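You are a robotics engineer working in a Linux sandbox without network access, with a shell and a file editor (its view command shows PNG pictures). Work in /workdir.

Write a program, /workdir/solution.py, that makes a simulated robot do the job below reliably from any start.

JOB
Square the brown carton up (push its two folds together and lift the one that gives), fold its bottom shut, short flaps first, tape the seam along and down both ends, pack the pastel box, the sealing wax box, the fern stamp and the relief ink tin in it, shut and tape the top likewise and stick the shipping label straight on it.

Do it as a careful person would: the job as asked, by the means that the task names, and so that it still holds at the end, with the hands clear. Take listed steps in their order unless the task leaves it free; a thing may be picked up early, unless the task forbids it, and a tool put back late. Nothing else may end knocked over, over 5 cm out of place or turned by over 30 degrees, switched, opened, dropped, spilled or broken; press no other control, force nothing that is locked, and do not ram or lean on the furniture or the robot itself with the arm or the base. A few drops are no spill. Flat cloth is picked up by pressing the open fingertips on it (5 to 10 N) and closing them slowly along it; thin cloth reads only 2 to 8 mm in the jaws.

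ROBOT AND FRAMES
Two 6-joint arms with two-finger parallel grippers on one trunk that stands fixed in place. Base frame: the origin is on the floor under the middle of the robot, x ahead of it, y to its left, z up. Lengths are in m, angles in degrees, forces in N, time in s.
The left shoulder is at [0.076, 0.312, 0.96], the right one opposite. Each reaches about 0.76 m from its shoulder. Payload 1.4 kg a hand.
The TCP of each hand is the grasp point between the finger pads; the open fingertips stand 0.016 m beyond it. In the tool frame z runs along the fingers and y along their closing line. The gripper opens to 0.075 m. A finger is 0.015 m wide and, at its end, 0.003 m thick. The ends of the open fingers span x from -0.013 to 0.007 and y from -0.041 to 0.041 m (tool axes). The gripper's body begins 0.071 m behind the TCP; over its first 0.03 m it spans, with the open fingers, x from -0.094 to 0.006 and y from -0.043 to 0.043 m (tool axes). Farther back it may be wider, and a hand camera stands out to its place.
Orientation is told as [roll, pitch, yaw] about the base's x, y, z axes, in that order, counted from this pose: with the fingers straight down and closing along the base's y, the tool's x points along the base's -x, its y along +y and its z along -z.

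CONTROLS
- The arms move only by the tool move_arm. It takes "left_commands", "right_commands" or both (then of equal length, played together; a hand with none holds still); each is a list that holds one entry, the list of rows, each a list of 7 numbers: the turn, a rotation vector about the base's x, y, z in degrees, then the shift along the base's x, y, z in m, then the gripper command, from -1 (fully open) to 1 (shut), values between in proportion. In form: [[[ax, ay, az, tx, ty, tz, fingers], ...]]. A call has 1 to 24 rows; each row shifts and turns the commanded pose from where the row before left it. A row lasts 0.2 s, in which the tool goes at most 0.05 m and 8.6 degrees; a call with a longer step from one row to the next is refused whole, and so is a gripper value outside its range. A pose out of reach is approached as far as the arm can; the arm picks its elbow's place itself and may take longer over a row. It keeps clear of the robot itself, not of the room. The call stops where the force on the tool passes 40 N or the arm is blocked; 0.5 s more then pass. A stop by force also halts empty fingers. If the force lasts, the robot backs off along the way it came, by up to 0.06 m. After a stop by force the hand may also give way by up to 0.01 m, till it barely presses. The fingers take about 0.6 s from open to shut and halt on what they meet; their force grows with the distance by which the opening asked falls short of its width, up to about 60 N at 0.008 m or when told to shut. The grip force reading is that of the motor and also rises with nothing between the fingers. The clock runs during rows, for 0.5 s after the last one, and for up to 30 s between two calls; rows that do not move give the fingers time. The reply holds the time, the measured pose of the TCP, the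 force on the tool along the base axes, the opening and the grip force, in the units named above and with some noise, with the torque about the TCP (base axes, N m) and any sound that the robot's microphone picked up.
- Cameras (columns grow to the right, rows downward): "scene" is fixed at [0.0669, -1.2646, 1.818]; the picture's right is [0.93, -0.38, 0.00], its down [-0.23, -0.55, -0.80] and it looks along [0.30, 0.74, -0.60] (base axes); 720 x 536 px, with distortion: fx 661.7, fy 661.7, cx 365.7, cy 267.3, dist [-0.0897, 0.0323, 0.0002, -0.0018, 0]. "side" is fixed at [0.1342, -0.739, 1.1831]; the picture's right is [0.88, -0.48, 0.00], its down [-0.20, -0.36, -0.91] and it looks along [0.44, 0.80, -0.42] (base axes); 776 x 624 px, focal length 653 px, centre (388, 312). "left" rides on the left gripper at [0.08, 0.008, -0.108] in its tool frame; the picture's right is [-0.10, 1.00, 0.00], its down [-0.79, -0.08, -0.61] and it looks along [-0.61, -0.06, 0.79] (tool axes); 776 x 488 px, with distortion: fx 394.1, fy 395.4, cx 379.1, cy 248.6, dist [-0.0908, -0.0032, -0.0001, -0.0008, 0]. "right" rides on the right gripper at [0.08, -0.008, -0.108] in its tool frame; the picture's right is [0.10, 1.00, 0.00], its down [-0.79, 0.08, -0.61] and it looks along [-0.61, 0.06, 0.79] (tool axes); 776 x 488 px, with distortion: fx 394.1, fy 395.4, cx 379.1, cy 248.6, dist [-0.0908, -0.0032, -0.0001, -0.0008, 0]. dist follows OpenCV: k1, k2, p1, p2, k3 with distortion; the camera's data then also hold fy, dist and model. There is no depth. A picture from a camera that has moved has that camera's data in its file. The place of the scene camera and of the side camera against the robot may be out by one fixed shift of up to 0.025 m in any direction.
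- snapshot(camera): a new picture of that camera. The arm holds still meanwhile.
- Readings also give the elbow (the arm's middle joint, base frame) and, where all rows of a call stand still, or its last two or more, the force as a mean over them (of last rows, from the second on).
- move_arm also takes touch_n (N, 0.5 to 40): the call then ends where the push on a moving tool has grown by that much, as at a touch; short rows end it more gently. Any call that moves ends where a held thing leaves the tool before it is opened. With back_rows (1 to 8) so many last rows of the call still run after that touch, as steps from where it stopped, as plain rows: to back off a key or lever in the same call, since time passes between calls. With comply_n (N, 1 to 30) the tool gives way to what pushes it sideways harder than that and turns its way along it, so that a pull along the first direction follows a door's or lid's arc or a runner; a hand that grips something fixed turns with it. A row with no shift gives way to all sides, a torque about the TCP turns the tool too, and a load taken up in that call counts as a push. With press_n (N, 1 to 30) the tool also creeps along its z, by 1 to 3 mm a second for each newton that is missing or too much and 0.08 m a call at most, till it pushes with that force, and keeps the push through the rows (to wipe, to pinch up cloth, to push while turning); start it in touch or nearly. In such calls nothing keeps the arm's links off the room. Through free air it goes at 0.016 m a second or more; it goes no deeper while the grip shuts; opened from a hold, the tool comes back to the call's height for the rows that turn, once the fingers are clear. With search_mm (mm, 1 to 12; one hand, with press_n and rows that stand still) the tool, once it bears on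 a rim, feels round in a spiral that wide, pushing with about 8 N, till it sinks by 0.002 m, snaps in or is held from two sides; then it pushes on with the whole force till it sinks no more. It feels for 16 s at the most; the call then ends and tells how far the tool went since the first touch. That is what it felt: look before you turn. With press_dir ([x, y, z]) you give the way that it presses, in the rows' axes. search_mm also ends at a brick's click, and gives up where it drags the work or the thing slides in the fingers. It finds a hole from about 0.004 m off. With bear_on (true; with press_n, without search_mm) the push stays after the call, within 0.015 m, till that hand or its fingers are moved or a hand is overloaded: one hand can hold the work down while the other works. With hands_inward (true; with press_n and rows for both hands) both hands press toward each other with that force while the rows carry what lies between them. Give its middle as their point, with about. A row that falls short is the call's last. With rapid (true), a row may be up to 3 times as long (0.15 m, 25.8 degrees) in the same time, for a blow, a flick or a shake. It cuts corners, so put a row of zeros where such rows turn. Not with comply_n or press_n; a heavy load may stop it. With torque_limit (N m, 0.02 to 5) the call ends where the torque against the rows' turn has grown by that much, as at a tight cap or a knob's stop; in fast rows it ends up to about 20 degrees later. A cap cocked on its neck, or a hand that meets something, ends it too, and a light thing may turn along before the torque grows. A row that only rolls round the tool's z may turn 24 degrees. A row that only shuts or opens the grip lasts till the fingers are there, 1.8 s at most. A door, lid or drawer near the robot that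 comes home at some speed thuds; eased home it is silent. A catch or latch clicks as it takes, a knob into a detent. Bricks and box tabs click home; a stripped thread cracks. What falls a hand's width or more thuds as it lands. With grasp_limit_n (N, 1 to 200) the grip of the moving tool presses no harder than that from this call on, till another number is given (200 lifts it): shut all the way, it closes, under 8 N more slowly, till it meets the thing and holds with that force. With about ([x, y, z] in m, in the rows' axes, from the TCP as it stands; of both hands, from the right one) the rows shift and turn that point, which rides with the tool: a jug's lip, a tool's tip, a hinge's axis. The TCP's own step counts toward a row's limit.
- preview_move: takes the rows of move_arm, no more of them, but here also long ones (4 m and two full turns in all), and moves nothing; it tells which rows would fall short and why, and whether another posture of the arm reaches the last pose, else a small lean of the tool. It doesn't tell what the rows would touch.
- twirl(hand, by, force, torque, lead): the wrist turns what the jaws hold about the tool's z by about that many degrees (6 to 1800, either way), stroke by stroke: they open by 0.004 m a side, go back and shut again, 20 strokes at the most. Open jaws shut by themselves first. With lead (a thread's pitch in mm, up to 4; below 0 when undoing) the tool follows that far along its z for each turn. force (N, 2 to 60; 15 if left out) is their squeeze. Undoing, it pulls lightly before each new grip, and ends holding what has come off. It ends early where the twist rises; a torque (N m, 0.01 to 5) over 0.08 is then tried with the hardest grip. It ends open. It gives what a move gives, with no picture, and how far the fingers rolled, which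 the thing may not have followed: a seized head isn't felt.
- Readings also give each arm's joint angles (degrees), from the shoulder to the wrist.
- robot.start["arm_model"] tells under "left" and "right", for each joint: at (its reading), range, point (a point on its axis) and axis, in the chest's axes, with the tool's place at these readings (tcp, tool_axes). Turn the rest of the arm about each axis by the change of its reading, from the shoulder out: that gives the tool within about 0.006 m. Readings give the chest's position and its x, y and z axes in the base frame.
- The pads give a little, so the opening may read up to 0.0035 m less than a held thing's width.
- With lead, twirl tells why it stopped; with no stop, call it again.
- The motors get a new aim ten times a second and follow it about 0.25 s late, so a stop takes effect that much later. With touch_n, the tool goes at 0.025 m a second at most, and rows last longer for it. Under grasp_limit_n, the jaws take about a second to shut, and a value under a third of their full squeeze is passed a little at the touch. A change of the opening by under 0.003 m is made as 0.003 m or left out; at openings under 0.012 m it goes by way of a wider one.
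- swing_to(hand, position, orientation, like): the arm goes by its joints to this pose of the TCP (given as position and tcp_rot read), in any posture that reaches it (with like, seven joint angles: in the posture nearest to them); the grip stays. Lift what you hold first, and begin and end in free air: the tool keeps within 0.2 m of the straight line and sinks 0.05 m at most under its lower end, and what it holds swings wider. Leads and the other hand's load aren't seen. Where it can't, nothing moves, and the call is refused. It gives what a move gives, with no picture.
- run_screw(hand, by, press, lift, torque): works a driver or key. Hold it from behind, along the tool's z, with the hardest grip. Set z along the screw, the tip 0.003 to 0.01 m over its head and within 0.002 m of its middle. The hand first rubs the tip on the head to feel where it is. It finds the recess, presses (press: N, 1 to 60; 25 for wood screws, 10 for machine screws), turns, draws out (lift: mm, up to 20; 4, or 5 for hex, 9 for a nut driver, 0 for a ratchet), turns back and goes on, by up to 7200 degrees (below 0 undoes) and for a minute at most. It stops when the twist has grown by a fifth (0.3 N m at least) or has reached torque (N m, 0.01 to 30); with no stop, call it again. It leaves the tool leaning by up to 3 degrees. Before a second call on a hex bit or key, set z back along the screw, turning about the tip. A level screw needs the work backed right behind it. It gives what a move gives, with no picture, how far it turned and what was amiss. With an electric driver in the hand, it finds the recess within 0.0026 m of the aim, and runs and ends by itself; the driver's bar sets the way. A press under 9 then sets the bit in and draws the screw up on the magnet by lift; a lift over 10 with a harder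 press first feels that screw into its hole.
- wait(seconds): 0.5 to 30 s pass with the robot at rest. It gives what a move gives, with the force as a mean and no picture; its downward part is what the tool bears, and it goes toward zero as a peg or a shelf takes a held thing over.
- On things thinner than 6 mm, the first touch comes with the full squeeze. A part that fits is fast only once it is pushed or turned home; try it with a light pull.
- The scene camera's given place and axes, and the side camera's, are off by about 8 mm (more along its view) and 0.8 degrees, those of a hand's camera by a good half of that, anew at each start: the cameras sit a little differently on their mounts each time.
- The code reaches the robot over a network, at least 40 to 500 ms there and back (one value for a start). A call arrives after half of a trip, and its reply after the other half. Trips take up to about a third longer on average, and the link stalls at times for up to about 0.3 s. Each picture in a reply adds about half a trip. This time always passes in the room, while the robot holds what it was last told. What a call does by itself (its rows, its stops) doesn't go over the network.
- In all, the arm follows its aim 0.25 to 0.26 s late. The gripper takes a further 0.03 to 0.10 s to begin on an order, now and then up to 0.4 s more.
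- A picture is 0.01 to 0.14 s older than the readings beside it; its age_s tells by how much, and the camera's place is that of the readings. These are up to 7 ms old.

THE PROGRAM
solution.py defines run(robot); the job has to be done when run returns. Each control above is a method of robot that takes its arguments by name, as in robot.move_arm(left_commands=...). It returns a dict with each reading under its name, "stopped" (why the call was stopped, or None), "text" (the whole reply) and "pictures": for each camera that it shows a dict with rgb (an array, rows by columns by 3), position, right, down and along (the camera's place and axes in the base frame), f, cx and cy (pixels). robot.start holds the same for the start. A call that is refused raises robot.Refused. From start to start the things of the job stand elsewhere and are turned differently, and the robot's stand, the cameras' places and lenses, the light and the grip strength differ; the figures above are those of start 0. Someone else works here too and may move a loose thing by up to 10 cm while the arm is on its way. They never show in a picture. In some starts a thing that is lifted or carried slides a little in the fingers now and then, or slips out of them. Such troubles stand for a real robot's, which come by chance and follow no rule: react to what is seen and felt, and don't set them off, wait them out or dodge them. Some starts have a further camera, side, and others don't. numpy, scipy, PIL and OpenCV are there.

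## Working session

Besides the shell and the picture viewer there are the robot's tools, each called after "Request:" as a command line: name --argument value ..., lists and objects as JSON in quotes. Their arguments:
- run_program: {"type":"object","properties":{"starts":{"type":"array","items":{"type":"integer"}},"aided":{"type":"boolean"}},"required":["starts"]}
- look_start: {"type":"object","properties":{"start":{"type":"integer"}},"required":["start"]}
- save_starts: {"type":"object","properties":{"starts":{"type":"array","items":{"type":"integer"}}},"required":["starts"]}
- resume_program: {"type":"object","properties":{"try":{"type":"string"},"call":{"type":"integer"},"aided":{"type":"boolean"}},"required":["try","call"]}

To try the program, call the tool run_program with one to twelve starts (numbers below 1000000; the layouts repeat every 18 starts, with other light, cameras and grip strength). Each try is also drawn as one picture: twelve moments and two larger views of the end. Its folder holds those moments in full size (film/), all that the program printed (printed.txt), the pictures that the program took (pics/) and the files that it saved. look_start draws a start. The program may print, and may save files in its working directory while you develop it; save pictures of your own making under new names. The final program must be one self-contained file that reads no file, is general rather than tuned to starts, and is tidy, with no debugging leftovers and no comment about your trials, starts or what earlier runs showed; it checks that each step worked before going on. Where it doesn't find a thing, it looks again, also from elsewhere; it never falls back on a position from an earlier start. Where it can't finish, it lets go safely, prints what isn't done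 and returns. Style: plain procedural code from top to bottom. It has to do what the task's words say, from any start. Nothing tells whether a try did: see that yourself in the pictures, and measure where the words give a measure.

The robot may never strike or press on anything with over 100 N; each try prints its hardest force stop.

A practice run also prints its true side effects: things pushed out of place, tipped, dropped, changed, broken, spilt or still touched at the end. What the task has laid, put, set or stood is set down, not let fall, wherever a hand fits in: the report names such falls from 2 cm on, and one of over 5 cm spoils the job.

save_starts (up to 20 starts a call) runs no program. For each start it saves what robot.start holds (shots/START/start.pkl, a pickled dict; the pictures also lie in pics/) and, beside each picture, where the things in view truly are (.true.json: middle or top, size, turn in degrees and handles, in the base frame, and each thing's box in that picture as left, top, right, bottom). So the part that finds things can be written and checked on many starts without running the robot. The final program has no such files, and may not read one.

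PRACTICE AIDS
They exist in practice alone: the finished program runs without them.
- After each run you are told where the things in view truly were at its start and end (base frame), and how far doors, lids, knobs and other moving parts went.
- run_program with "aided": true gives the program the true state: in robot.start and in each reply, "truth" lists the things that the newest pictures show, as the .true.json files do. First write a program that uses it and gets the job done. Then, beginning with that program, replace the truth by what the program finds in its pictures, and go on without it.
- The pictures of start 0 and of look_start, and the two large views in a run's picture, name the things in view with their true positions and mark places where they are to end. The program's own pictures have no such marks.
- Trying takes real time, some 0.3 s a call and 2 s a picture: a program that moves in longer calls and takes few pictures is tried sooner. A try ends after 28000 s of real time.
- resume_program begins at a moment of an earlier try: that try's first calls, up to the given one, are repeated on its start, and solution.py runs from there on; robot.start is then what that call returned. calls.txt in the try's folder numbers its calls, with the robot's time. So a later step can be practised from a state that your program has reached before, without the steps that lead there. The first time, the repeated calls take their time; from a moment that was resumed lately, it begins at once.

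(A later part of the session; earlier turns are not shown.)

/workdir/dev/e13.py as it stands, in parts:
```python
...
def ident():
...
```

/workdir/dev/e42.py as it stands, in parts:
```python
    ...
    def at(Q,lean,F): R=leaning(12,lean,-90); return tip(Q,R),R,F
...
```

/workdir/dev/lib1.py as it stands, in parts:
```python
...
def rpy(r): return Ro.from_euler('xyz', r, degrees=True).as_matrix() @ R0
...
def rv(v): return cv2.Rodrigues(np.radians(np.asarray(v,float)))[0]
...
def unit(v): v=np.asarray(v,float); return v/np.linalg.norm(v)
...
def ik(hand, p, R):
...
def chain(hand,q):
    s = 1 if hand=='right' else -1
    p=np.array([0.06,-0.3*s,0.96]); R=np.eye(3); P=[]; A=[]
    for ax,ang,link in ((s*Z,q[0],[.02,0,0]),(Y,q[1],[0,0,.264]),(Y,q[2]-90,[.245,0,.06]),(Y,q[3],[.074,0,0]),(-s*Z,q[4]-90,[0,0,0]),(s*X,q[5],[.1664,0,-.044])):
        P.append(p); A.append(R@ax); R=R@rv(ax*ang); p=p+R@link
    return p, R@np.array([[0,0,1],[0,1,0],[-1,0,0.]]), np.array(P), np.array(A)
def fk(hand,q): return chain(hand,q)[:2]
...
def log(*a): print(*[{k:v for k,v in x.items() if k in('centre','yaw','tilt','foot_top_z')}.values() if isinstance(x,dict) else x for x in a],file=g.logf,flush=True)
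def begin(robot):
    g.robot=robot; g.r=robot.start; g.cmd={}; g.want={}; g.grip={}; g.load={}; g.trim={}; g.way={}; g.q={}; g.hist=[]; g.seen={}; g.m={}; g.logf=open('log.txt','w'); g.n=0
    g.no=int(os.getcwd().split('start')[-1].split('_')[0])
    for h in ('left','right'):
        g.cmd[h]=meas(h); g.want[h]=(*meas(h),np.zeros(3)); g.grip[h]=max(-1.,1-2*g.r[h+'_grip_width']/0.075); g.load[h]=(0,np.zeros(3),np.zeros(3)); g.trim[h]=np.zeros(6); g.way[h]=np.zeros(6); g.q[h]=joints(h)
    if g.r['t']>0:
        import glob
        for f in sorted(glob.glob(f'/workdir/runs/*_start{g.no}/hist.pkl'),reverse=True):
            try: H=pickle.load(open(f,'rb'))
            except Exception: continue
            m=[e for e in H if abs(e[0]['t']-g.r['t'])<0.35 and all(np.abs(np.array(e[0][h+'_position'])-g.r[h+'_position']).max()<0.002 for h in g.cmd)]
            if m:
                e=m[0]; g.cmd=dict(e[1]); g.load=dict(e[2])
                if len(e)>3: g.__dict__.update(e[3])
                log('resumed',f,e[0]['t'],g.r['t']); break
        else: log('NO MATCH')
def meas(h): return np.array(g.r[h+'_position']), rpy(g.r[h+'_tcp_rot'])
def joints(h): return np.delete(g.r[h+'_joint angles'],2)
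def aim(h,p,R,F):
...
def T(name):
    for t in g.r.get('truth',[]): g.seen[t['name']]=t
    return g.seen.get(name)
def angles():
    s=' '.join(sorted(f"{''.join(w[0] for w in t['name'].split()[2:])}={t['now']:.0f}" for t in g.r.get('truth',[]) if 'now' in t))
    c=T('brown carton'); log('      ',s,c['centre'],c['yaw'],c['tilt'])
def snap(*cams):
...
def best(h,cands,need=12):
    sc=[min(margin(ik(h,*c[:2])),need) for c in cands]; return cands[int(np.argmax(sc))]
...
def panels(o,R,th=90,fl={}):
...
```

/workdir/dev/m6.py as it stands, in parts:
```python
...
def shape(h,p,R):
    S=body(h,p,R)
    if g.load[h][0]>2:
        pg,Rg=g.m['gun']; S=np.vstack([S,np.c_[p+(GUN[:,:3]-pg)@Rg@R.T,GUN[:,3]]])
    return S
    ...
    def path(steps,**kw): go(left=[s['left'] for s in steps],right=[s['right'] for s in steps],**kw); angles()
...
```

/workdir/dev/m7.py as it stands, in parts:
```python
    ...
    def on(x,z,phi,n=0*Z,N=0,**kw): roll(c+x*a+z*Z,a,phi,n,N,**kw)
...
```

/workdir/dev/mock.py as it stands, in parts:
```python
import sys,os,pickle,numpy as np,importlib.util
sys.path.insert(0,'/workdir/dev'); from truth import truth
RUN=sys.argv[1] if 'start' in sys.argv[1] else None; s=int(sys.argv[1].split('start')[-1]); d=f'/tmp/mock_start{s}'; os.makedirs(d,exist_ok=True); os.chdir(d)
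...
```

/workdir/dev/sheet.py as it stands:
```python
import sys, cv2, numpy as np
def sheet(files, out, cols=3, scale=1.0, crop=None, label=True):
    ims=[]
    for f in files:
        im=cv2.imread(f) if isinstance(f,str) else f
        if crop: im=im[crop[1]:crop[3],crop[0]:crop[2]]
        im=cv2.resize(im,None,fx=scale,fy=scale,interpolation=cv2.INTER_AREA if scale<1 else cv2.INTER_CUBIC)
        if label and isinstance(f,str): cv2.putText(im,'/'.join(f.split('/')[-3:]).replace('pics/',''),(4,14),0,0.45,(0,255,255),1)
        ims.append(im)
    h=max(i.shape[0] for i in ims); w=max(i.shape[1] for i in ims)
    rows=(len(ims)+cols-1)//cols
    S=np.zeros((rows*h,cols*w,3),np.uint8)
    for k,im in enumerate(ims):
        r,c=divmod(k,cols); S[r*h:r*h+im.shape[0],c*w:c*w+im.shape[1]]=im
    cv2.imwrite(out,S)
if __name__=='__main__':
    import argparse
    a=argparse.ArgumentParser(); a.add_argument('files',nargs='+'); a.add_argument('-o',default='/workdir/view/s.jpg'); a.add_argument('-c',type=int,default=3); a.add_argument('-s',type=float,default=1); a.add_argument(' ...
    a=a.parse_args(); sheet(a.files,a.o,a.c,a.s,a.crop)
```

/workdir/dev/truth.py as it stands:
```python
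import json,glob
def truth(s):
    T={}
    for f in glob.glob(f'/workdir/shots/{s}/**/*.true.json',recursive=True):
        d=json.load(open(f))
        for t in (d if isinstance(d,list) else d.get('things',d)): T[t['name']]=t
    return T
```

```bash
mkdir -p /workdir/v && cd /workdir && cat > v/core.py <<'E'
import sys; sys.path.insert(0,'/workdir/dev')
from lib1 import *
import json,glob
from truth import truth
from scipy.ndimage import map_coordinates
def prepare(raw,hand=None,q=None,w=0.075):
    K=np.array([[raw['f'],0,raw['cx']],[0,raw.get('fy',raw['f']),raw['cy']],[0,0,1.]]); N=K.copy(); N[0,0]=N[1,1]=raw['f']*(0.92 if hand else 1)
    rgb=cv2.undistort(np.maximum(raw['rgb'],1),K,np.array(raw.get('dist',np.zeros(5)),float),None,N)
    pic=dict(rgb=rgb,f=N[0,0],c=N[:2,2],o=np.array(raw['position'],float),M=np.c_[raw['right'],raw['down'],raw['along']],hand=hand,q=q)
    pic['log']=cv2.GaussianBlur(np.log(rgb.astype(np.float32)+10),(0,0),0.7)
    hid=cv2.dilate((rgb.max(2)==0).astype(np.uint8),np.ones((9,9)))
    if hand:
        p,R=fk(hand,q); pic['mount']=(R.T@(pic['o']-p),R.T@pic['M'])
        for s in (-1,1):
            P=[(x,s*(w/2+y),z) for x,y,z in ((0.009,-0.003,0.018),(-0.013,-0.003,0.018),(0.009,0.006,0.018),(-0.013,0.006,0.018),(0.009,-0.003,-0.06),(0.009,0.031,-0.055),(-0.094,-0.003,-0.055),(-0.094,0.031,-0.055))]
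            cv2.fillConvexPoly(hid,cv2.convexHull(pixel(pic,p+np.array(P)@R.T).astype(np.int32)),1)
        P=[(x,y,z) for x in (-0.094,0.009) for y in (-0.06,0.06) for z in (-0.064,-0.09)]
        cv2.fillConvexPoly(hid,cv2.convexHull(pixel(pic,p+np.array(P)@R.T).astype(np.int32)),1)
    pic['open']=1-hid.astype(np.float32)
    return pic
def pixel(pic,P,pose=None):
    o,M=pose or (pic['o'],pic['M']); d=(P-o)@M
    return pic['c']+pic['f']*d[...,:2]/np.maximum(d[...,2:],0.01)
def sample(im,uv):
    s=uv.shape[:-1]; uv=uv.reshape(-1,s[-1],2).astype(np.float32)
    return cv2.remap(im,uv[...,0],uv[...,1],cv2.INTER_LINEAR).reshape(s+im.shape[2:])
def hits(eye,P,solids):
    out=np.zeros(len(P),bool)
    for c,R,h in solids:
        e=(eye-c)@R; d=(P-eye)@R+1e-12; a,b=(-h-e)/d,(h-e)/d
        out|=np.minimum(a,b).max(1)<np.maximum(a,b).min(1)
    return out
def outline(solids,eye,step=0.008):
    P=[];N=[];I=[]
    for m,(c,R,h) in enumerate(solids):
        e=(eye-c)@R
        for k in range(3):
            i,j=(k+1)%3,(k+2)%3
            for a,b in ((1,1),(1,-1),(-1,1),(-1,-1)):
                if (a*e[i]>h[i])!=(b*e[j]>h[j]) and h[k]>step/2:
                    off=a*h[i]*R[:,i]+b*h[j]*R[:,j]; n=unit(np.cross(R[:,k],c+off-eye)); n*=np.sign(n@off)
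                    t=np.linspace(-h[k],h[k],int(2*h[k]/step)+2)[1:-1]
                    P.append(c+off+t[:,None]*R[:,k]); N.append(np.tile(n,(len(t),1))); I+=[m]*len(t)
    P,N,I=np.vstack(P),np.vstack(N),np.array(I)
    keep=~np.any([hits(eye,P+d*N,solids) for d in (0.0005,0.005,0.009)],0)
    return P[keep],N[keep],I[keep]
def tint(L): return np.stack([L[...,0]-L[...,1],L[...,1]-L[...,2]],-1)
def likeness(pic,colour):
    t=tint(pic['log'])-tint(colour); v=pic['log'].mean(2)-colour.mean()
    return np.exp(-(t[...,0]/0.13)**2-(t[...,1]/0.22)**2-(np.minimum(v+0.7,0)/0.4)**2).astype(np.float32)
def normals(pic,P,N):
    uv=pixel(pic,P); T=np.cross(N,P-pic['o']); t=pixel(pic,P+0.001*T)-uv; n=t[:,::-1]*[1,-1]; n/=np.linalg.norm(n,axis=1)[:,None]+1e-12
    return uv,n*np.sign(((pixel(pic,P+0.001*N)-uv)*n).sum(1))[:,None]
def edges(pic,P,N,reach):
    uv,n=normals(pic,P,N); t=np.arange(-reach-5,reach+5.1,0.5); G=uv[:,None]+t[:,None]*n[:,None]; side=n[:,None,::-1]*[1,-1]
    L=np.mean([sample(pic['log'],G+s*side) for s in (-1.5,0,1.5)],0); like=sample(pic['like'],G); ok=sample(pic['open'],G)
    grad=np.linalg.norm(tint(L[:,12:-8]-L[:,8:-12]),axis=2)+0.25*np.abs((L[:,12:-8]-L[:,8:-12]).mean(2))
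    score=grad*np.maximum(like[:,2:-18],like[:,5:-15])*(1-0.8*like[:,18:-2])*np.minimum(ok[:,:-20],ok[:,20:])*np.exp(-(t[10:-10]/(1.5*reach))**2)
    k=score.argmax(1); r=np.arange(len(k)); near=np.abs(np.arange(grad.shape[1])-k[:,None])<=4
    w=np.maximum(grad*near-0.5*(grad*near).max(1)[:,None],0)+1e-9; at=w@t[10:-10]/w.sum(1)
    good=(score[r,k]>0.03)&(k>0)&(k<grad.shape[1]-1)
    return good,uv+at[:,None]*n,n,ok[:,len(t)//2]>0.9
def load(f,hand=None,q=None,w=0.075):
    raw=json.load(open(f[:-4]+'.json')); raw['rgb']=cv2.imread(f)[...,::-1].copy(); return prepare(raw,hand,q,w)
def draw(pic,P,uv=None,good=None):
    im=(pic['rgb'][...,::-1]*(0.6+0.4*pic['open'][...,None])).astype(np.uint8).copy()
    for p in pixel(pic,P): cv2.circle(im,tuple(int(round(x*8)) for x in np.clip(p,-999,3000)),8,(0,255,0),-1,cv2.LINE_AA,3)
    if uv is not None:
        for p in uv[good]: cv2.circle(im,tuple(int(round(x*8)) for x in p),6,(0,0,255),-1,cv2.LINE_AA,3)
    return im
def flat(c,yaw): return list(panels(np.array([c[0],c[1],0.7235]),rv(Z*yaw),2).values())
def slide(pic,P,N,reach=48):
    uv,n=normals(pic,P,N); s=np.arange(-reach,reach+1,2.); D=np.stack(np.meshgrid(s,s),-1).reshape(-1,2); best=None
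    soft=cv2.GaussianBlur(pic['like'],(0,0),2)
    for a in (-4,-2,0,2,4):
        u=(uv-pic['c'])@rv(Z*a)[:2,:2].T+pic['c']; i,o=u+D[:,None]-5*n,u+D[:,None]+5*n
        sc=((sample(soft,i)-sample(soft,o))*sample(pic['open'],i)*sample(pic['open'],o)).sum(1); k=sc.argmax()
        if best is None or sc[k]>best[0]: best=(sc[k],u+D[k])
    return best[1],n
E
cat > v/ident.py <<'E'
from core import *
from sheet import sheet
out={}; ims=[]
for s in (2,7):
    d=f'/workdir/runs/014_start{s}'; H=pickle.load(open(d+'/hist.pkl','rb')); rec=pickle.load(open(d+'/rec.pkl','rb')); F=sorted(f for f in glob.glob(d+'/pics/*.png') if '/000_' not in f)
    t=truth(s)['brown carton']; S=flat(t['centre'],t['yaw']); mid=np.array(t['centre'])+0.07*rv(Z*t['yaw'])@X; print(t)
    for (h,i),f in zip(rec,F):
        r=H[i][0]; q=np.delete(r[h+'_joint angles'],2); pic=load(f,h,q); o0,M0=pic['o'],pic['M']
        G=pixel(pic,mid+np.random.uniform(-0.08,0.08,(1,400,3))*[1,1,0]); L=sample(pic['log'],G)[0][sample(pic['open'],G)[0]>0.9]; L=L[tint(L).sum(1)>0.3]
        pic['like']=likeness(pic,np.median(L,0))
        P,N,I=outline(S,pic['o']); uv,n=slide(pic,P,N); good=sample(pic['open'],uv[None])[0]>0.9
        def pose(x): return o0+x[:3],rv(x[3:])@M0
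        x=np.zeros(6)
        for reach in (0,12,8,5,3,3):
            if reach: P,N,I=outline(S,pic['o']); good,uv,n,vis=edges(pic,P,N,reach)
            res=lambda x:np.r_[((pixel(pic,P,pose(x))-uv)*n).sum(1)[good],x[:3]/(0.02 if reach else 0.002),x[3:]/6]
            sol=least_squares(res,x,loss='cauchy',f_scale=max(reach/5,0.7) if reach else 10,x_scale=[.001]*3+[.1]*3); x=sol.x; pic['o'],pic['M']=pose(x)
        cov=np.linalg.inv(sol.jac.T@sol.jac); out[s,h,i]=dict(q=q,P=P[good],uv=uv[good],n=n[good],f=pic['f'],c=pic['c'],o=o0,M=M0,x=x,cov=cov,cmd=H[i][1][h],read=(np.array(r[h+'_position']),rpy(r[h+'_tcp_rot'])))
        p=np.array(r[h+'_position']); e=x[:3]+(rv(x[3:])-np.eye(3))@(p-o0)
        if i<60: print(s,h,i,good.sum(),vis.sum(),'rot',x[3:].round(1),'tcp',(e*1000).round(),'sd',(np.sqrt(np.diag(cov))[:3]*1000).round(1),'rms',np.abs(res(x)[:-6]).mean().round(2))
        ims.append(draw(pic,P,uv,good))
pickle.dump(out,open('/tmp/ident.pkl','wb')); sheet([ims[k] for k in (6,8,38+1,38+3)],'/workdir/view/b.jpg',2,1)
E
cd v; time python3 ident.py
```

```text
{'name': 'brown carton', 'centre': [0.47, -0.221, 0.722], 'size': [0.21, 0.101, 0.004], 'yaw': -73.0, 'tilt': 0, 'foot_top_z': [0.72, 0.723], 'box': [-56, 161, 0, 236]}
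2 left 0 96 96 rot [0.4 5.1 6.8] tcp [-4.  1.  2.] sd [ 6.7 14.5 13.7] rms 0.34
2 right 0 128 129 rot [-0.2 -1.4 -1.3] tcp [-4.  3.  1.] sd [0.9 1.6 2.1] rms 0.19
2 left 9 97 97 rot [0.2 4.5 6.5] tcp [-8. 21. 16.] sd [ 3.5  6.9 13.7] rms 0.13
2 right 9 100 102 rot [ 0.5 -1.4 -1.4] tcp [-1. -9.  1.] sd [2.9 1.7 0.8] rms 0.2
2 left 18 142 143 rot [-3.3  3.6  5.4] tcp [ -6.   4. -10.] sd [3.2 1.4 2.1] rms 0.2
2 right 18 90 93 rot [ 0.3 -1.6 -1. ] tcp [-3. -5. -1.] sd [1.7 5.1 2.9] rms 0.17
2 left 26 108 109 rot [-3.9  3.8  4.6] tcp [ -5.   3. -12.] sd [4.7 1.5 3.6] rms 0.1
2 right 26 76 79 rot [ 0.1 -1.2 -1. ] tcp [-3. -2.  2.] sd [2.6 9.3 5. ] rms 0.22
2 left 27 128 129 rot [-0.8  4.9  6.2] tcp [-2.  4.  5.] sd [2.5 2.3 2.9] rms 0.29
2 right 27 93 94 rot [ 0.2 -1.8 -1.5] tcp [-4.  1.  0.] sd [1.1 3.2 2.9] rms 0.23
2 left 36 83 84 rot [-3.6  4.5  4.6] tcp [ -4.   6. -11.] sd [3.6 1.9 2.2] rms 0.18
2 right 36 106 111 rot [ 0.  -1.3 -1.4] tcp [-2.  2.  1.] sd [4.8 3.9 5.2] rms 0.12
2 left 44 113 114 rot [-1.4  5.   5.7] tcp [-5.  7. -3.] sd [3.  1.4 1.7] rms 0.19
2 right 44 107 123 rot [ 0.1 -1.8 -1. ] tcp [ 0.  1. -2.] sd [1.  2.  0.6] rms 0.23
2 left 51 105 105 rot [-1.6  5.1  5.5] tcp [-4.  6. -4.] sd [3.1 1.6 1.6] rms 0.15
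2 right 51 104 107 rot [-0.1 -1.8 -1.3] tcp [ 0. -2. -3.] sd [1.1 3.4 0.7] rms 0.24
2 left 52 53 53 rot [0.5 4.2 5.7] tcp [ 1.  4. -2.] sd [16.1 17.2 15.8] rms 0.44
2 right 52 89 90 rot [ 0.4 -1.4 -1.5] tcp [-2.  1.  3.] sd [6.1 4.  4.8] rms 0.2
{'name': 'brown carton', 'centre': [0.517, -0.143, 0.722], 'size': [0.21, 0.101, 0.004], 'yaw': -123.0, 'tilt': 0, 'foot_top_z': [0.72, 0.723], 'box': [64, 208, 210, 291]}
7 left 0 37 38 rot [-0.1 -2.8 -0.6] tcp [ 7. -2.  2.] sd [18.8 18.6 18.7] rms 0.14
7 right 0 54 54 rot [-0.9  4.5  0.4] tcp [-0.  2. -7.] sd [24.2 12.5 14. ] rms 0.2
7 left 9 103 104 rot [ 2.2 -4.1  0.4] tcp [-4. -2.  5.] sd [3.1 1.7 5.8] rms 0.15
7 right 9 89 89 rot [-0.9  5.3  0.9] tcp [2. 3. 0.] sd [2.  1.4 0.8] rms 0.28
7 left 18 90 89 rot [ 0.9 -4.5  0.5] tcp [-1. -8. -0.] sd [1.7 1.3 3.1] rms 0.27
7 right 18 81 80 rot [0.1 5.1 0.8] tcp [ 1.  9. -5.] sd [1.7 1.6 1.4] rms 0.23
7 left 26 58 59 rot [ 1.5 -4.4  0.3] tcp [-0. -7.  1.] sd [13.5  3.7  4.2] rms 0.39
7 right 26 83 82 rot [-0.   5.1  0.6] tcp [ 0.  8. -5.] sd [1.9 1.7 1.5] rms 0.28
7 left 27 115 114 rot [-0.  -4.1  1.7] tcp [-6. -7.  8.] sd [1.9 1.2 3.8] rms 0.21
7 right 27 66 70 rot [-6.9  2.9 -0.9] tcp [-4. 12. -8.] sd [12.7 12.4 17.4] rms 0.16
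7 left 36 45 45 rot [ 0.8 -1.9 -0.9] tcp [ 9. -0.  3.] sd [20.3 17.1 18.6] rms 0.12
7 right 36 101 102 rot [0.9 5.4 0.6] tcp [  1.   8. -10.] sd [2.  1.9 1.7] rms 0.17
7 left 44 114 116 rot [ 1.3 -4.1  1.4] tcp [-4. -4.  6.] sd [2.2 0.9 3.4] rms 0.15
7 right 44 112 113 rot [-2.8  5.   0.6] tcp [  4.  -3. -12.] sd [3.7 2.2 1. ] rms 0.32
7 left 51 115 115 rot [ 1.1 -4.1  1.1] tcp [-5. -6.  5.] sd [2.  1.  3.5] rms 0.17
7 right 51 113 113 rot [-2.7  5.5  0.1] tcp [  6.  -5. -17.] sd [2.4 2.3 1. ] rms 0.4
7 left 52 105 107 rot [ 0.8 -4.6  0.9] tcp [-2. -9.  1.] sd [2.2 2.  3.9] rms 0.24
7 right 52 53 55 rot [-1.3  7.   0.4] tcp [ 11.   1. -15.] sd [26.9 16.9 12. ] rms 0.16
real	1m5.366s
user	1m2.211s
sys	0m5.138s
```

View /workdir/view/b.jpg

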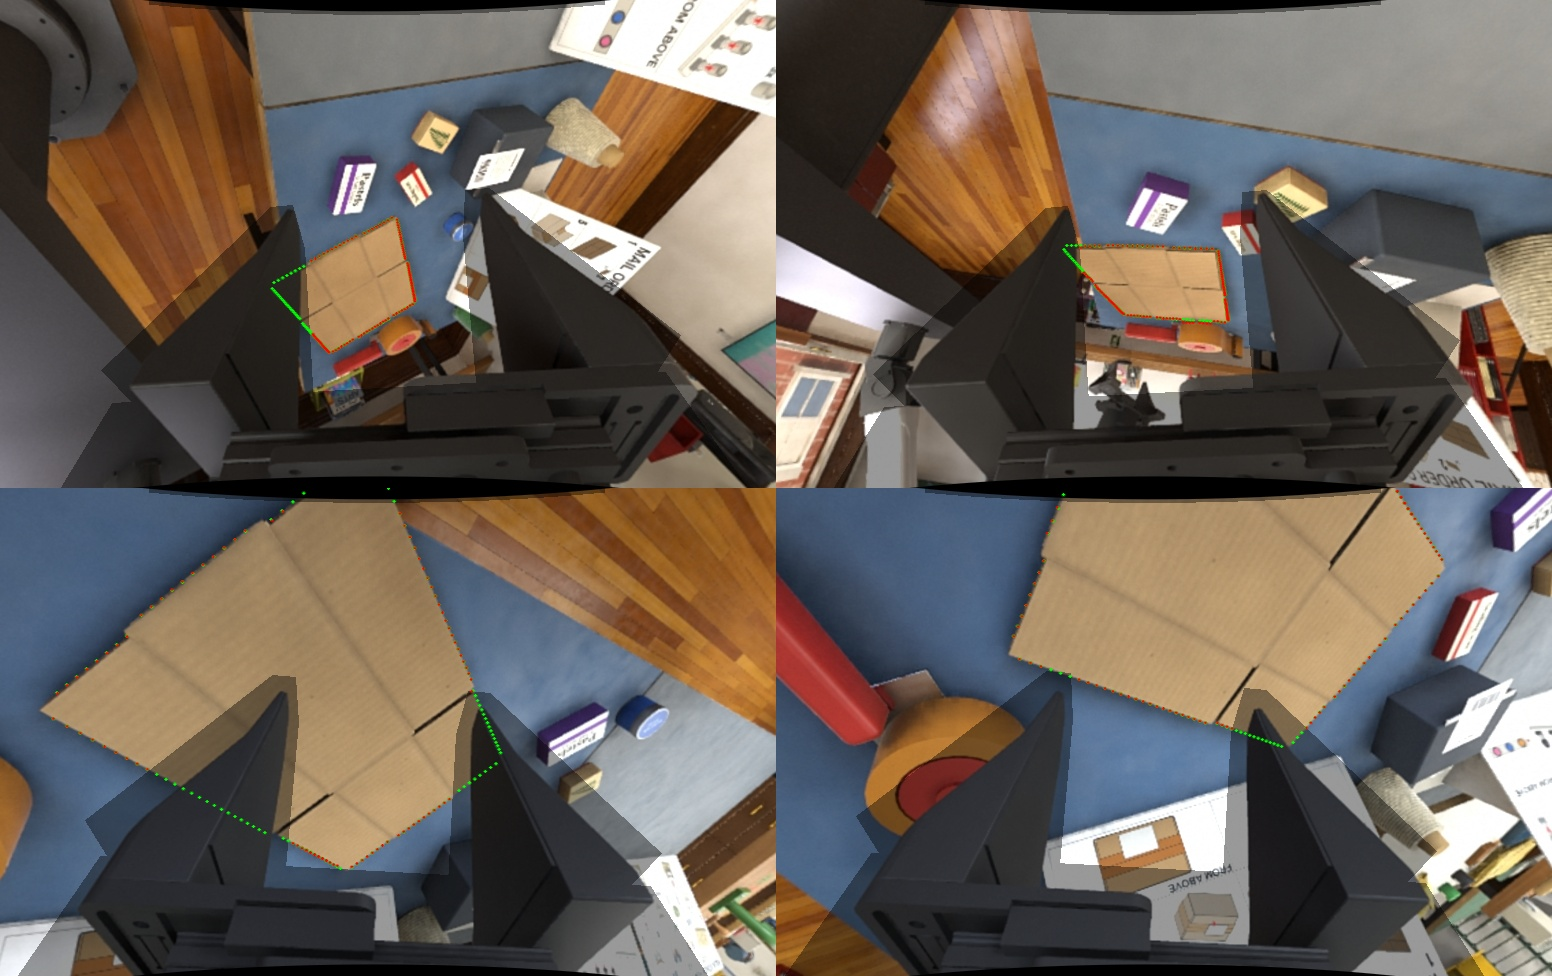

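```bash
cd /workdir/v && cat > model.py <<'E'
from core import *
D=pickle.load(open('/tmp/ident.pkl','rb'))
def grav(h,q):
    p,R,P,A=chain(h,q); M=[(1.5,(P[1]+P[2])/2,1),(1.0,(P[2]+P[3])/2,2),(0.47,P[3],3),(0.4,P[4],4),(0.7,p-0.11*R[:,2]-0.04*R[:,0],5)]
    return np.array([sum(np.cross(A[j],c-P[j])@(-9.81*m*Z) for m,c,k in M if k>=j) for j in range(6)])
for s in (2,7):
  for h in ('left','right'):
    V=[v for k,v in D.items() if k[:2]==(s,h) and len(v['P'])>60]
    for v in V: p,R=fk(h,v['q']); v['mt']=(R.T@(v['o']-p),R.T@v['M']); v['g']=grav(h,v['q']); v['dir']=np.sign(ik(h,*v['cmd'])-v['q'])
    def pose(v,x):
        p,R=fk(h,v['q']+x[:6]+x[12:18]*v['g']+x[18:24]*v['dir']+x[30:36]*(v['q']-[0,30,90,40,90,0])/50); p=p+x[24:27]*0.001; 
        R2=R@rv(x[6:9]); return p+R@x[9:12]*0.001+R2@v['mt'][0],R2@v['mt'][1]
    for name,sd in (('joint',[4]*6+[.5]*3+[4]*3+[1e-4]*24),('tool',[1e-4]*6+[5]*3+[6]*3+[1e-4]*24),('both',[2]*6+[5]*3+[6]*3+[1e-4]*24),('flex',[2]*6+[5]*3+[6]*3+[0.5]*6+[1e-4]*18),('play',[2]*6+[5]*3+[6]*3+[0.5]*6+[.3]*6+[1e-4]*12),('gain',[2]*6+[5]*3+[6]*3+[0.5]*6+[.3]*6+[3]*3+[1e-4]*3+[1]*6)):
        sd=np.array(sd,float); on=sd>1e-3
        def full(y): x=np.zeros(36); x[on]=y*sd[on]; return x
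        def res(y): x=full(y); return np.concatenate([((pixel(v,v['P'],pose(v,x))-v['uv'])*v['n']).sum(1)[::3] for v in V]+[y])
        sol=least_squares(res,np.zeros(on.sum()),loss='soft_l1',f_scale=1,max_nfev=25); x=full(sol.x)
        np.set_printoptions(precision=1); print(s,h,name,'%.2f'%np.abs(sol.fun[:-on.sum()]).mean(),'dq',x[:6],'rot',x[6:9],'t',x[9:12],*(['flex',(x[12:18]*10).round(1)] if on[12] else []),*(['play',(x[18:24]*10).round(0)] if on[18] else []),*(['base',x[24:27],'gain',x[30:]] if on[30] else []))
E
time python3 model.py
```

```text
2 left joint 1.06 dq [-1.7  1.9 -0.8  1.7 -2.4  5.7] rot [ 0.7  0.3 -0.1] t [ 0.5  5.4 -1.1]
2 left tool 3.23 dq [0. 0. 0. 0. 0. 0.] rot [ 2.6 -1.1 -5.8] t [14.8 -1.1 11.2]
2 left both 1.06 dq [-1.7  1.9 -0.7  1.6 -2.4  0.5] rot [ 0.7  0.2 -5.3] t [ 0.8  1.6 -1. ]
2 left flex 0.84 dq [-0.8  1.9 -0.   3.2 -1.7  0.6] rot [ 0.  -0.3 -5.8] t [4.9 0.7 3.7] flex [ 0.  -0.4 -4.4 16.   2.8 -1. ]
2 left play 0.62 dq [-0.9 -1.1  2.7  2.3 -1.9  0.3] rot [ 0.1  0.1 -6. ] t [0.1 5.3 6.9] flex [-0.   0.7 -4.6 15.8 -5.  -0.9] play [-2. -1.  0. -0. -1. -2.]
2 left gain 0.36 dq [ 0.2 -0.9  1.2  2.6 -2.   1. ] rot [-0.3  0.4 -5.9] t [-2.7 -4.1 -5.6] flex [ 0.   0.1 -0.6  7.4 -1.1 -0.4] play [-2. -1. -0. -0. -1. -1.] base [19.3  7.1 -9.3] gain [-0.2  0.9  0.1  0.   0.2  0.1]
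2 right joint 1.02 dq [ 0.  -0.9  1.4 -1.8  0.4  1. ] rot [-0.1  0.1  0. ] t [-2.1  0.8 -1.8]
2 right tool 3.49 dq [0. 0. 0. 0. 0. 0.] rot [ 0.1 -0.6  1. ] t [-0.4 -2.  -1.7]
2 right both 1.02 dq [ 0.  -0.9  1.4 -1.7  0.4  0.2] rot [-0.2  0.1  0.8] t [-2.1  1.3 -1.8]
2 right flex 0.80 dq [-0.1 -3.1  1.4 -2.4  0.3  0.1] rot [-0.3  0.3  0.8] t [-3.4  0.1  1. ] flex [0.  1.3 2.4 4.6 8.8 1.3]
2 right play 0.50 dq [-0.1 -2.6  0.3 -2.6  0.3  0.3] rot [-0.2  0.2  0.9] t [-2.8  1.3 -1.7] flex [ 0.   1.4  4.4 -0.2  1.   0.1] play [-1. -1. -0. -1. -1. -1.]
2 right gain 0.42 dq [-0.1 -2.8  1.  -2.   0.5  0.2] rot [-0.3 -0.   0.9] t [-1.7  0.7 -5.9] flex [-0.   1.4  1.9 -2.   7.6 -0.1] play [-1. -1. -0. -1. -1. -0.] base [ 0.5  1.6 -7.6] gain [-0.1 -0.1  0.   0.1  0.7 -0. ]
7 left joint 0.88 dq [ 1.6 -0.6  0.9 -3.   2.8  1. ] rot [-0.6 -0.3  0. ] t [-0.3 -2.7 -2.4]
7 left tool 3.99 dq [0. 0. 0. 0. 0. 0.] rot [-2.1  4.3 -0.8] t [-18.7   1.5 -23.1]
7 left both 0.88 dq [ 1.6 -0.6  0.9 -3.   2.8  0.4] rot [-0.6 -0.3 -0.7] t [-0.3 -3.3 -2.5]
7 left flex 0.73 dq [ 1.1 -3.3  2.1 -3.2  2.2  0.3] rot [-0.6  0.  -0.5] t [-2.5 -2.7  5. ] flex [-0.   1.3 -0.   8.  23.1  0.9]
7 left play 0.57 dq [ 0.8 -3.9  4.  -3.3  1.9  0.3] rot [-0.6  0.3 -0.4] t [-4.5 -3.1  5.6] flex [ 0.   1.6 -2.6  7.2 32.3  0.2] play [-1. -0.  0. -1. -1. -2.]
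7 left gain 0.34 dq [-0.2 -1.   0.2 -3.1  2.5 -0. ] rot [-0.4 -0.3  0.1] t [-1.6  0.   1.3] flex [-0.  -0.5  2.8 -0.8  0.6 -0.2] play [-1.  0. -0. -0. -1. -0.] base [-11.4 -11.5  -1.3] gain [-0.2  0.9 -0.2 -0.5 -0.6 -0.1]
7 right joint 3.41 dq [ 0.1  3.  -4.3  5.5  1.3 -0.5] rot [-1.1  0.5 -0. ] t [-4.1  1.3  9.2]
7 right tool 8.19 dq [0. 0. 0. 0. 0. 0.] rot [-4.6  2.7 -2.4] t [ 1.1 -3.1  9. ]
7 right both 3.41 dq [ 0.1  2.9 -4.3  5.5  1.3 -0. ] rot [-1.1  0.6 -0.5] t [-4.2  0.9  9.2]
7 right flex 2.16 dq [ 1.5  9.  -8.7  5.5  2.1  0.4] rot [ 0.6 -0.6  0.4] t [ 3.8  4.6 -7. ] flex [ -0.   -3.5   5.1  -1.7 -61.3  -1. ]
7 right play 1.70 dq [  0.5  11.7 -12.8   8.5   0.9   0.2] rot [ 0.9 -0.9 -0.5] t [ 4.1  3.9 -1.6] flex [ -0.   -4.6   6.6 -14.3   1.9  -5.8] play [-7. -1.  0. -1. -1.  4.]
7 right gain 0.56 dq [ 0.3 -0.5 -0.   3.6  1.2 -0.1] rot [ 0.3 -0.6 -0.2] t [ 1.8 -0.5 -2.6] flex [-0.   1.4  2.7  4.6  0.9 -0.7] play [-2. -1. -0. -1.  1. -1.] base [27.8  3.  -0.6] gain [-0.2 -0.5  0.6  1.4 -0.4  0.1]
real	0m44.667s
user	0m57.114s
sys	0m0.268s
```

```bash
cd /workdir/v && cat > model.py <<'E'
from core import *
D=pickle.load(open('/tmp/ident.pkl','rb'))
def grav(h,q):
    p,R,P,A=chain(h,q); M=[(1.5,(P[1]+P[2])/2,1),(1.0,(P[2]+P[3])/2,2),(0.47,P[3],3),(0.4,P[4],4),(0.7,p-0.11*R[:,2]-0.04*R[:,0],5)]
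    return np.array([sum(np.cross(A[j],c-P[j])@(-9.81*m*Z) for m,c,k in M if k>=j) for j in range(6)])
B=dict(dq=[3]*6,rot=[.5]*3,t=[4]*3,flex=[.3]*6,play=[.2]*6,base=[20]*3,brot=[2]*3,gain=[1]*6,gplay=[.2]*6)
for s in (2,7):
  for h in ('left','right'):
    V=[v for k,v in D.items() if k[:2]==(s,h) and len(v['P'])>60]
    for v in V: p,R=fk(h,v['q']); v['mt']=(R.T@(v['o']-p),R.T@v['M']); v['g']=grav(h,v['q']); v['dir']=np.sign(ik(h,*v['cmd'])-v['q'])
    def hand(v,x):
        p,R=fk(h,v['q']+x['dq']+x['flex']*v['g']+x['play']*v['dir']+x['gplay']*np.tanh(v['g']/0.2)+x['gain']*(v['q']-[0,30,90,40,90,0])/50); b=np.array([0.06,0.3*(1 if h=='left' else -1),0.92]); Rb=rv(x['brot'])
        return b+Rb@(p-b)+x['base']*0.001,Rb@R
    def pose(v,x):
        p,R=hand(v,x); return p+R@(x['t']*0.001+v['mt'][0]),R@rv(x['rot'])@v['mt'][1]
    for use in ('base','base brot','base play','base play flex','base brot play flex gain'):
        use=['dq','rot','t']+use.split()
        def full(y):
            x={k:np.zeros(len(b)) for k,b in B.items()}; i=0
            for k in use: x[k]=y[i:i+len(B[k])]*B[k]; i+=len(B[k])
            return x
        n=sum(len(B[k]) for k in use)
        def res(y): x=full(y); return np.concatenate([((pixel(v,v['P'],pose(v,x))-v['uv'])*v['n']).sum(1)[::3] for v in V]+[y])
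        sol=least_squares(res,np.zeros(n),loss='soft_l1',f_scale=1,max_nfev=15); x=full(sol.x)
        print(s,h,'%.2f'%np.abs(sol.fun[:-n]).mean(),*[k+' '+','.join('%.*f'%(2 if k in('play','flex') else 0 if k in('t','base') else 1,a) for a in x[k]) for k in use])
    E=np.array([hand(v,x)[0]-v['read'][0] for v in V])*1000; print('   tcp err',E.mean(0).round(),E.std(0).round(),'fk-read',np.abs([fk(h,v['q'])[0]-v['read'][0] for v in V]).max().round(4))
E
time python3 model.py
```

```text
2 left 0.68 dq 0.2,1.4,-1.7,3.8,-1.5,7.0 rot -0.3,-0.6,0.0 t 7,-6,-10 base 22,3,-10
2 left 0.61 dq -0.1,1.0,-0.6,2.8,-1.8,6.9 rot 0.1,-0.6,-0.0 t 8,-3,-7 base 16,1,-6 brot 0.8,-0.8,0.0
2 left 0.51 dq 0.2,1.4,-1.1,3.0,-1.7,6.9 rot -0.4,-0.2,0.0 t 2,-7,-7 base 20,9,-4 play -0.14,-0.05,0.00,0.09,-0.08,-0.10
2 left 0.38 dq -0.1,-2.3,2.3,2.8,-1.8,6.6 rot -0.1,0.1,-0.0 t -1,-1,-7 base 22,4,-10 play -0.15,-0.04,0.00,-0.00,-0.08,-0.08 flex 0.00,0.13,-0.21,0.57,-0.07,-0.01
2 left 0.32 dq -0.1,-1.3,0.7,2.4,-2.3,7.0 rot 0.1,0.2,-0.1 t -2,-1,-5 base 18,7,-6 brot 0.7,-0.5,0.0 play -0.15,0.00,-0.02,-0.00,-0.09,-0.04 flex 0.00,0.04,0.13,0.02,-0.02,-0.00 gain -0.2,0.4,-0.1,-0.4,-0.1,0.2
   tcp err [ -2.   7. -10.] [1. 3. 5.] fk-read 0.0006
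2 right 0.97 dq -0.4,-0.6,1.0,-1.6,0.5,0.7 rot -0.3,0.0,0.1 t -2,-1,-2 base -1,4,0
2 right 0.68 dq -0.2,2.0,0.1,-1.5,0.6,0.7 rot -0.5,0.0,0.1 t -2,-2,-3 base -6,5,-7 brot -0.2,-2.4,-0.1
2 right 0.75 dq -0.2,-0.4,0.9,-1.7,0.5,1.0 rot -0.2,0.1,0.0 t -1,0,-2 base -2,3,-0 play -0.16,-0.02,-0.02,-0.05,-0.06,-0.08
2 right 0.45 dq -0.1,-3.5,1.3,-1.8,0.4,1.1 rot -0.3,0.0,0.0 t -2,-0,-4 base 2,1,-7 play -0.13,-0.06,-0.02,-0.05,-0.06,-0.05 flex 0.00,0.15,0.19,-0.02,-0.47,0.00
2 right 0.37 dq -0.1,-1.3,0.5,-1.8,0.5,0.9 rot -0.4,0.1,0.1 t -2,-1,-3 base -3,1,-8 brot 0.2,-1.4,-0.0 play -0.13,-0.06,-0.02,-0.04,-0.06,0.00 flex -0.00,0.16,0.15,-0.08,0.18,-0.01 gain 0.0,-0.5,-0.1,-0.1,0.1,-0.0
   tcp err [-3. -1. -4.] [1. 1. 1.] fk-read 0.0006
7 left 0.49 dq -0.3,0.0,0.3,-3.3,2.7,-0.0 rot -0.4,-0.2,0.0 t -1,-1,-1 base -17,-11,2
7 left 0.45 dq -0.2,0.6,0.1,-3.3,2.7,0.1 rot -0.3,-0.3,0.0 t 0,-0,-2 base -18,-11,2 brot 0.1,-0.5,0.1
7 left 0.38 dq -0.5,0.0,0.8,-3.9,2.7,-0.2 rot -0.4,-0.3,0.0 t -0,-1,-2 base -17,-12,3 play -0.07,0.03,-0.03,-0.03,-0.09,0.03
7 left 0.35 dq -0.4,-1.7,0.8,-3.6,2.7,-0.1 rot -0.3,-0.4,-0.0 t -0,-0,-1 base -13,-13,-1 play -0.07,0.02,-0.01,0.00,-0.08,-0.01 flex 0.00,0.08,0.11,0.19,0.14,-0.00
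7 left 0.32 dq -0.1,-0.4,0.3,-3.0,2.3,0.0 rot -0.3,-0.3,0.0 t -0,-0,0 base -15,-11,-2 brot 0.2,-0.5,0.1 play -0.08,-0.03,-0.02,-0.01,-0.06,-0.02 flex -0.00,0.01,0.09,-0.07,0.02,-0.00 gain -0.3,0.3,-0.2,-0.3,-0.7,-0.0
   tcp err [-4. -5.  4.] [1. 1. 3.] fk-read 0.0006
7 right 0.91 dq 0.8,0.0,0.3,6.0,1.5,0.2 rot 0.3,-0.8,-0.0 t 4,0,-1 base 30,1,-8
7 right 0.87 dq 0.6,1.1,0.0,5.9,1.5,0.2 rot 0.3,-0.7,-0.0 t 3,0,-2 base 27,2,-12 brot -0.3,-1.3,0.3
7 right 0.64 dq 0.5,0.4,0.2,5.7,1.6,-0.1 rot 0.2,-0.9,-0.0 t 4,-0,-2 base 29,3,-8 play -0.17,-0.05,-0.04,-0.04,0.04,-0.04
7 right 0.60 dq 0.5,-0.9,0.2,5.2,1.5,-0.1 rot 0.1,-0.8,-0.0 t 3,-0,-4 base 30,3,-9 play -0.21,-0.07,-0.01,-0.02,0.05,-0.08 flex -0.00,0.07,0.21,-0.34,0.12,-0.04
7 right 0.52 dq 0.3,-0.7,0.0,4.3,1.4,-0.1 rot 0.3,-0.7,-0.0 t 3,0,-1 base 27,3,-3 brot 0.0,-1.2,0.1 play -0.20,-0.05,-0.03,-0.08,0.06,-0.09 flex 0.00,0.26,0.15,0.46,0.04,-0.03 gain 0.2,-1.4,0.4,1.0,-0.7,0.1
   tcp err [  4.   3. -11.] [1. 5. 5.] fk-read 0.0007
real	0m46.204s
user	0m59.719s
sys	0m0.389s
```

```bash
cd /workdir
python3 - <<'E'
import pickle,numpy as np,sys
sys.path.insert(0,'dev'); from truth import truth
for s in range(18):
    r=pickle.load(open(f'shots/{s}/start.pkl','rb')); p=r['pictures']['scene']; t=truth(s)['brown carton']
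    print(s,p['position'].round(2),p['rgb'].shape[:2],round(p['f']),'side' in r['pictures'],r['pictures']['left']['rgb'].shape[:2],round(r['pictures']['left']['f']),np.round(r['left_position'],2),np.round(r['right_position'],2),t['centre'][:2],t['yaw']+90,np.round(r['chest position'],3))
E
cat dev/ikv.py | head -5; grep -h -o "TEXT.*" runs/0[3-6]*/log.txt | grep -v heard | cut -c1-220 | sort | uniq -c | sort -rn | head -8
```

```text
0 [ 0.07 -1.26  1.82] (536, 720) 662 True (488, 776) 394 [0.25 0.48 0.99] [ 0.27 -0.06  0.98] [0.54, -0.063] -21.0 [ 0.   -0.    0.96]
1 [-0.16 -1.23  1.82] (536, 720) 662 True (488, 776) 394 [0.37 0.14 0.94] [ 0.3  -0.15  0.99] [0.414, -0.113] 19.0 [0.   0.   0.96]
2 [ 0.3  -0.82  1.36] (536, 720) 519 True (488, 776) 394 [0.29 0.41 0.97] [ 0.32 -0.23  1.  ] [0.47, -0.221] 17.0 [-0.   -0.    0.96]
3 [ 0.15 -0.81  1.38] (536, 720) 566 True (488, 776) 394 [0.38 0.45 0.93] [ 0.32 -0.23  0.98] [0.488, -0.261] -3.0 [0.   0.   0.96]
4 [ 0.04 -0.72  1.37] (536, 720) 572 True (488, 776) 394 [0.32 0.11 0.97] [ 0.3  -0.14  0.97] [0.368, -0.153] -3.0 [0.   0.   0.96]
5 [ 0.79 -0.36  1.46] (536, 720) 487 True (488, 776) 394 [0.33 0.22 0.99] [ 0.33 -0.07  0.94] [0.385, -0.046] 27.0 [-0.   -0.    0.96]
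6 [ 0.29 -0.76  1.3 ] (536, 720) 589 True (488, 776) 394 [0.35 0.18 0.94] [ 0.38 -0.18  0.94] [0.35, -0.126] 5.0 [0.   0.   0.96]
7 [ 0.18 -0.99  1.58] (536, 720) 662 True (488, 776) 394 [0.36 0.17 0.94] [ 0.31 -0.12  0.98] [0.517, -0.143] -33.0 [0.   0.   0.96]
8 [ 1.07 -0.32  1.4 ] (536, 720) 592 True (488, 776) 394 [0.31 0.55 0.94] [ 0.32 -0.1   0.94] [0.467, -0.087] 27.0 [-0.   -0.    0.96]
9 [0.85 0.38 1.53] (536, 720) 633 True (488, 776) 394 [0.28 0.43 0.95] [ 0.31 -0.24  0.98] [0.3, -0.177] 14.0 [0.   0.   0.96]
10 [ 0.25 -0.74  1.39] (536, 720) 643 True (488, 776) 394 [0.37 0.15 0.94] [ 0.37 -0.15  0.94] [0.48, -0.115] 5.0 [-0.   -0.    0.96]
11 [ 0.   -0.68  1.34] (536, 720) 548 True (488, 776) 394 [0.27 0.45 1.01] [ 0.3  -0.14  0.98] [0.335, -0.116] 19.0 [-0.    0.    0.96]
12 [ 0.1  -0.98  1.63] (536, 720) 662 True (488, 776) 394 [0.28 0.43 0.97] [ 0.28 -0.18  1.  ] [0.517, -0.155] -2.0 [-0.   -0.    0.96]
13 [0.63 0.74 1.4 ] (536, 720) 662 True (488, 776) 394 [0.26 0.46 0.97] [ 0.32 -0.1   0.94] [0.483, -0.11] -52.0 [0.   0.   0.96]
14 [ 0.15 -0.86  1.64] (536, 720) 662 True (488, 776) 394 [0.39 0.26 0.94] [ 0.27 -0.07  0.98] [0.495, -0.063] 4.0 [ 0.   -0.    0.96]
15 [ 0.02 -0.58  1.4 ] (536, 720) 622 True (488, 776) 394 [0.32 0.1  0.98] [ 0.29 -0.16  0.99] [0.441, -0.167] -18.0 [0.   0.   0.96]
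16 [ 0.05 -1.03  1.58] (536, 720) 662 True (488, 776) 394 [0.36 0.48 0.94] [ 0.3  -0.15  1.02] [0.412, -0.166] 9.0 [-0.   -0.    0.96]
17 [0.47 0.59 1.37] (536, 720) 662 True (488, 776) 394 [0.31 0.14 1.  ] [ 0.31 -0.12  0.97] [0.363, -0.081] -46.0 [-0.    0.    0.96]
def ikv(hand,p,R):
    s = 1 if hand=='right' else -1
    W = p - 0.1664*R[...,2] - 0.044*R[...,0] - np.array([0.06, -0.3*s, 0.96])
    az = np.arctan2(W[...,1], W[...,0]); e=np.stack([np.cos(az),np.sin(az),0*az],-1); n=np.stack([-e[...,1],e[...,0],0*az],-1); z=R[...,2]
    dot=lambda a,b:(a*b).sum(-1)
      3 TEXT ['stopped in row 2 (right hand): the arm was blocked (hand on something outside); the commanded pose is now the measured one']
      2 TEXT ['the left forearm leant on something, up to 4 N']
      2 TEXT ['the left forearm leant on something, up to 13 N']
      1 TEXT ['stopped in row 4 (left hand): the arm was blocked (hand on something outside); the commanded pose is now the measured one']
      1 TEXT ['right hand out of reach, approached as far as the arm can: row 9 (row 9: the arm would meet the other arm; short by 0.006 m and 1.0 degrees)', 'the left forearm leant on something, up to 10 N']
      1 TEXT ["left hand out of reach, approached as far as the arm can: row 1 (row 1: the arm can't take that pose from this posture; short by 0.0 m and 4.0 degrees"]
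```

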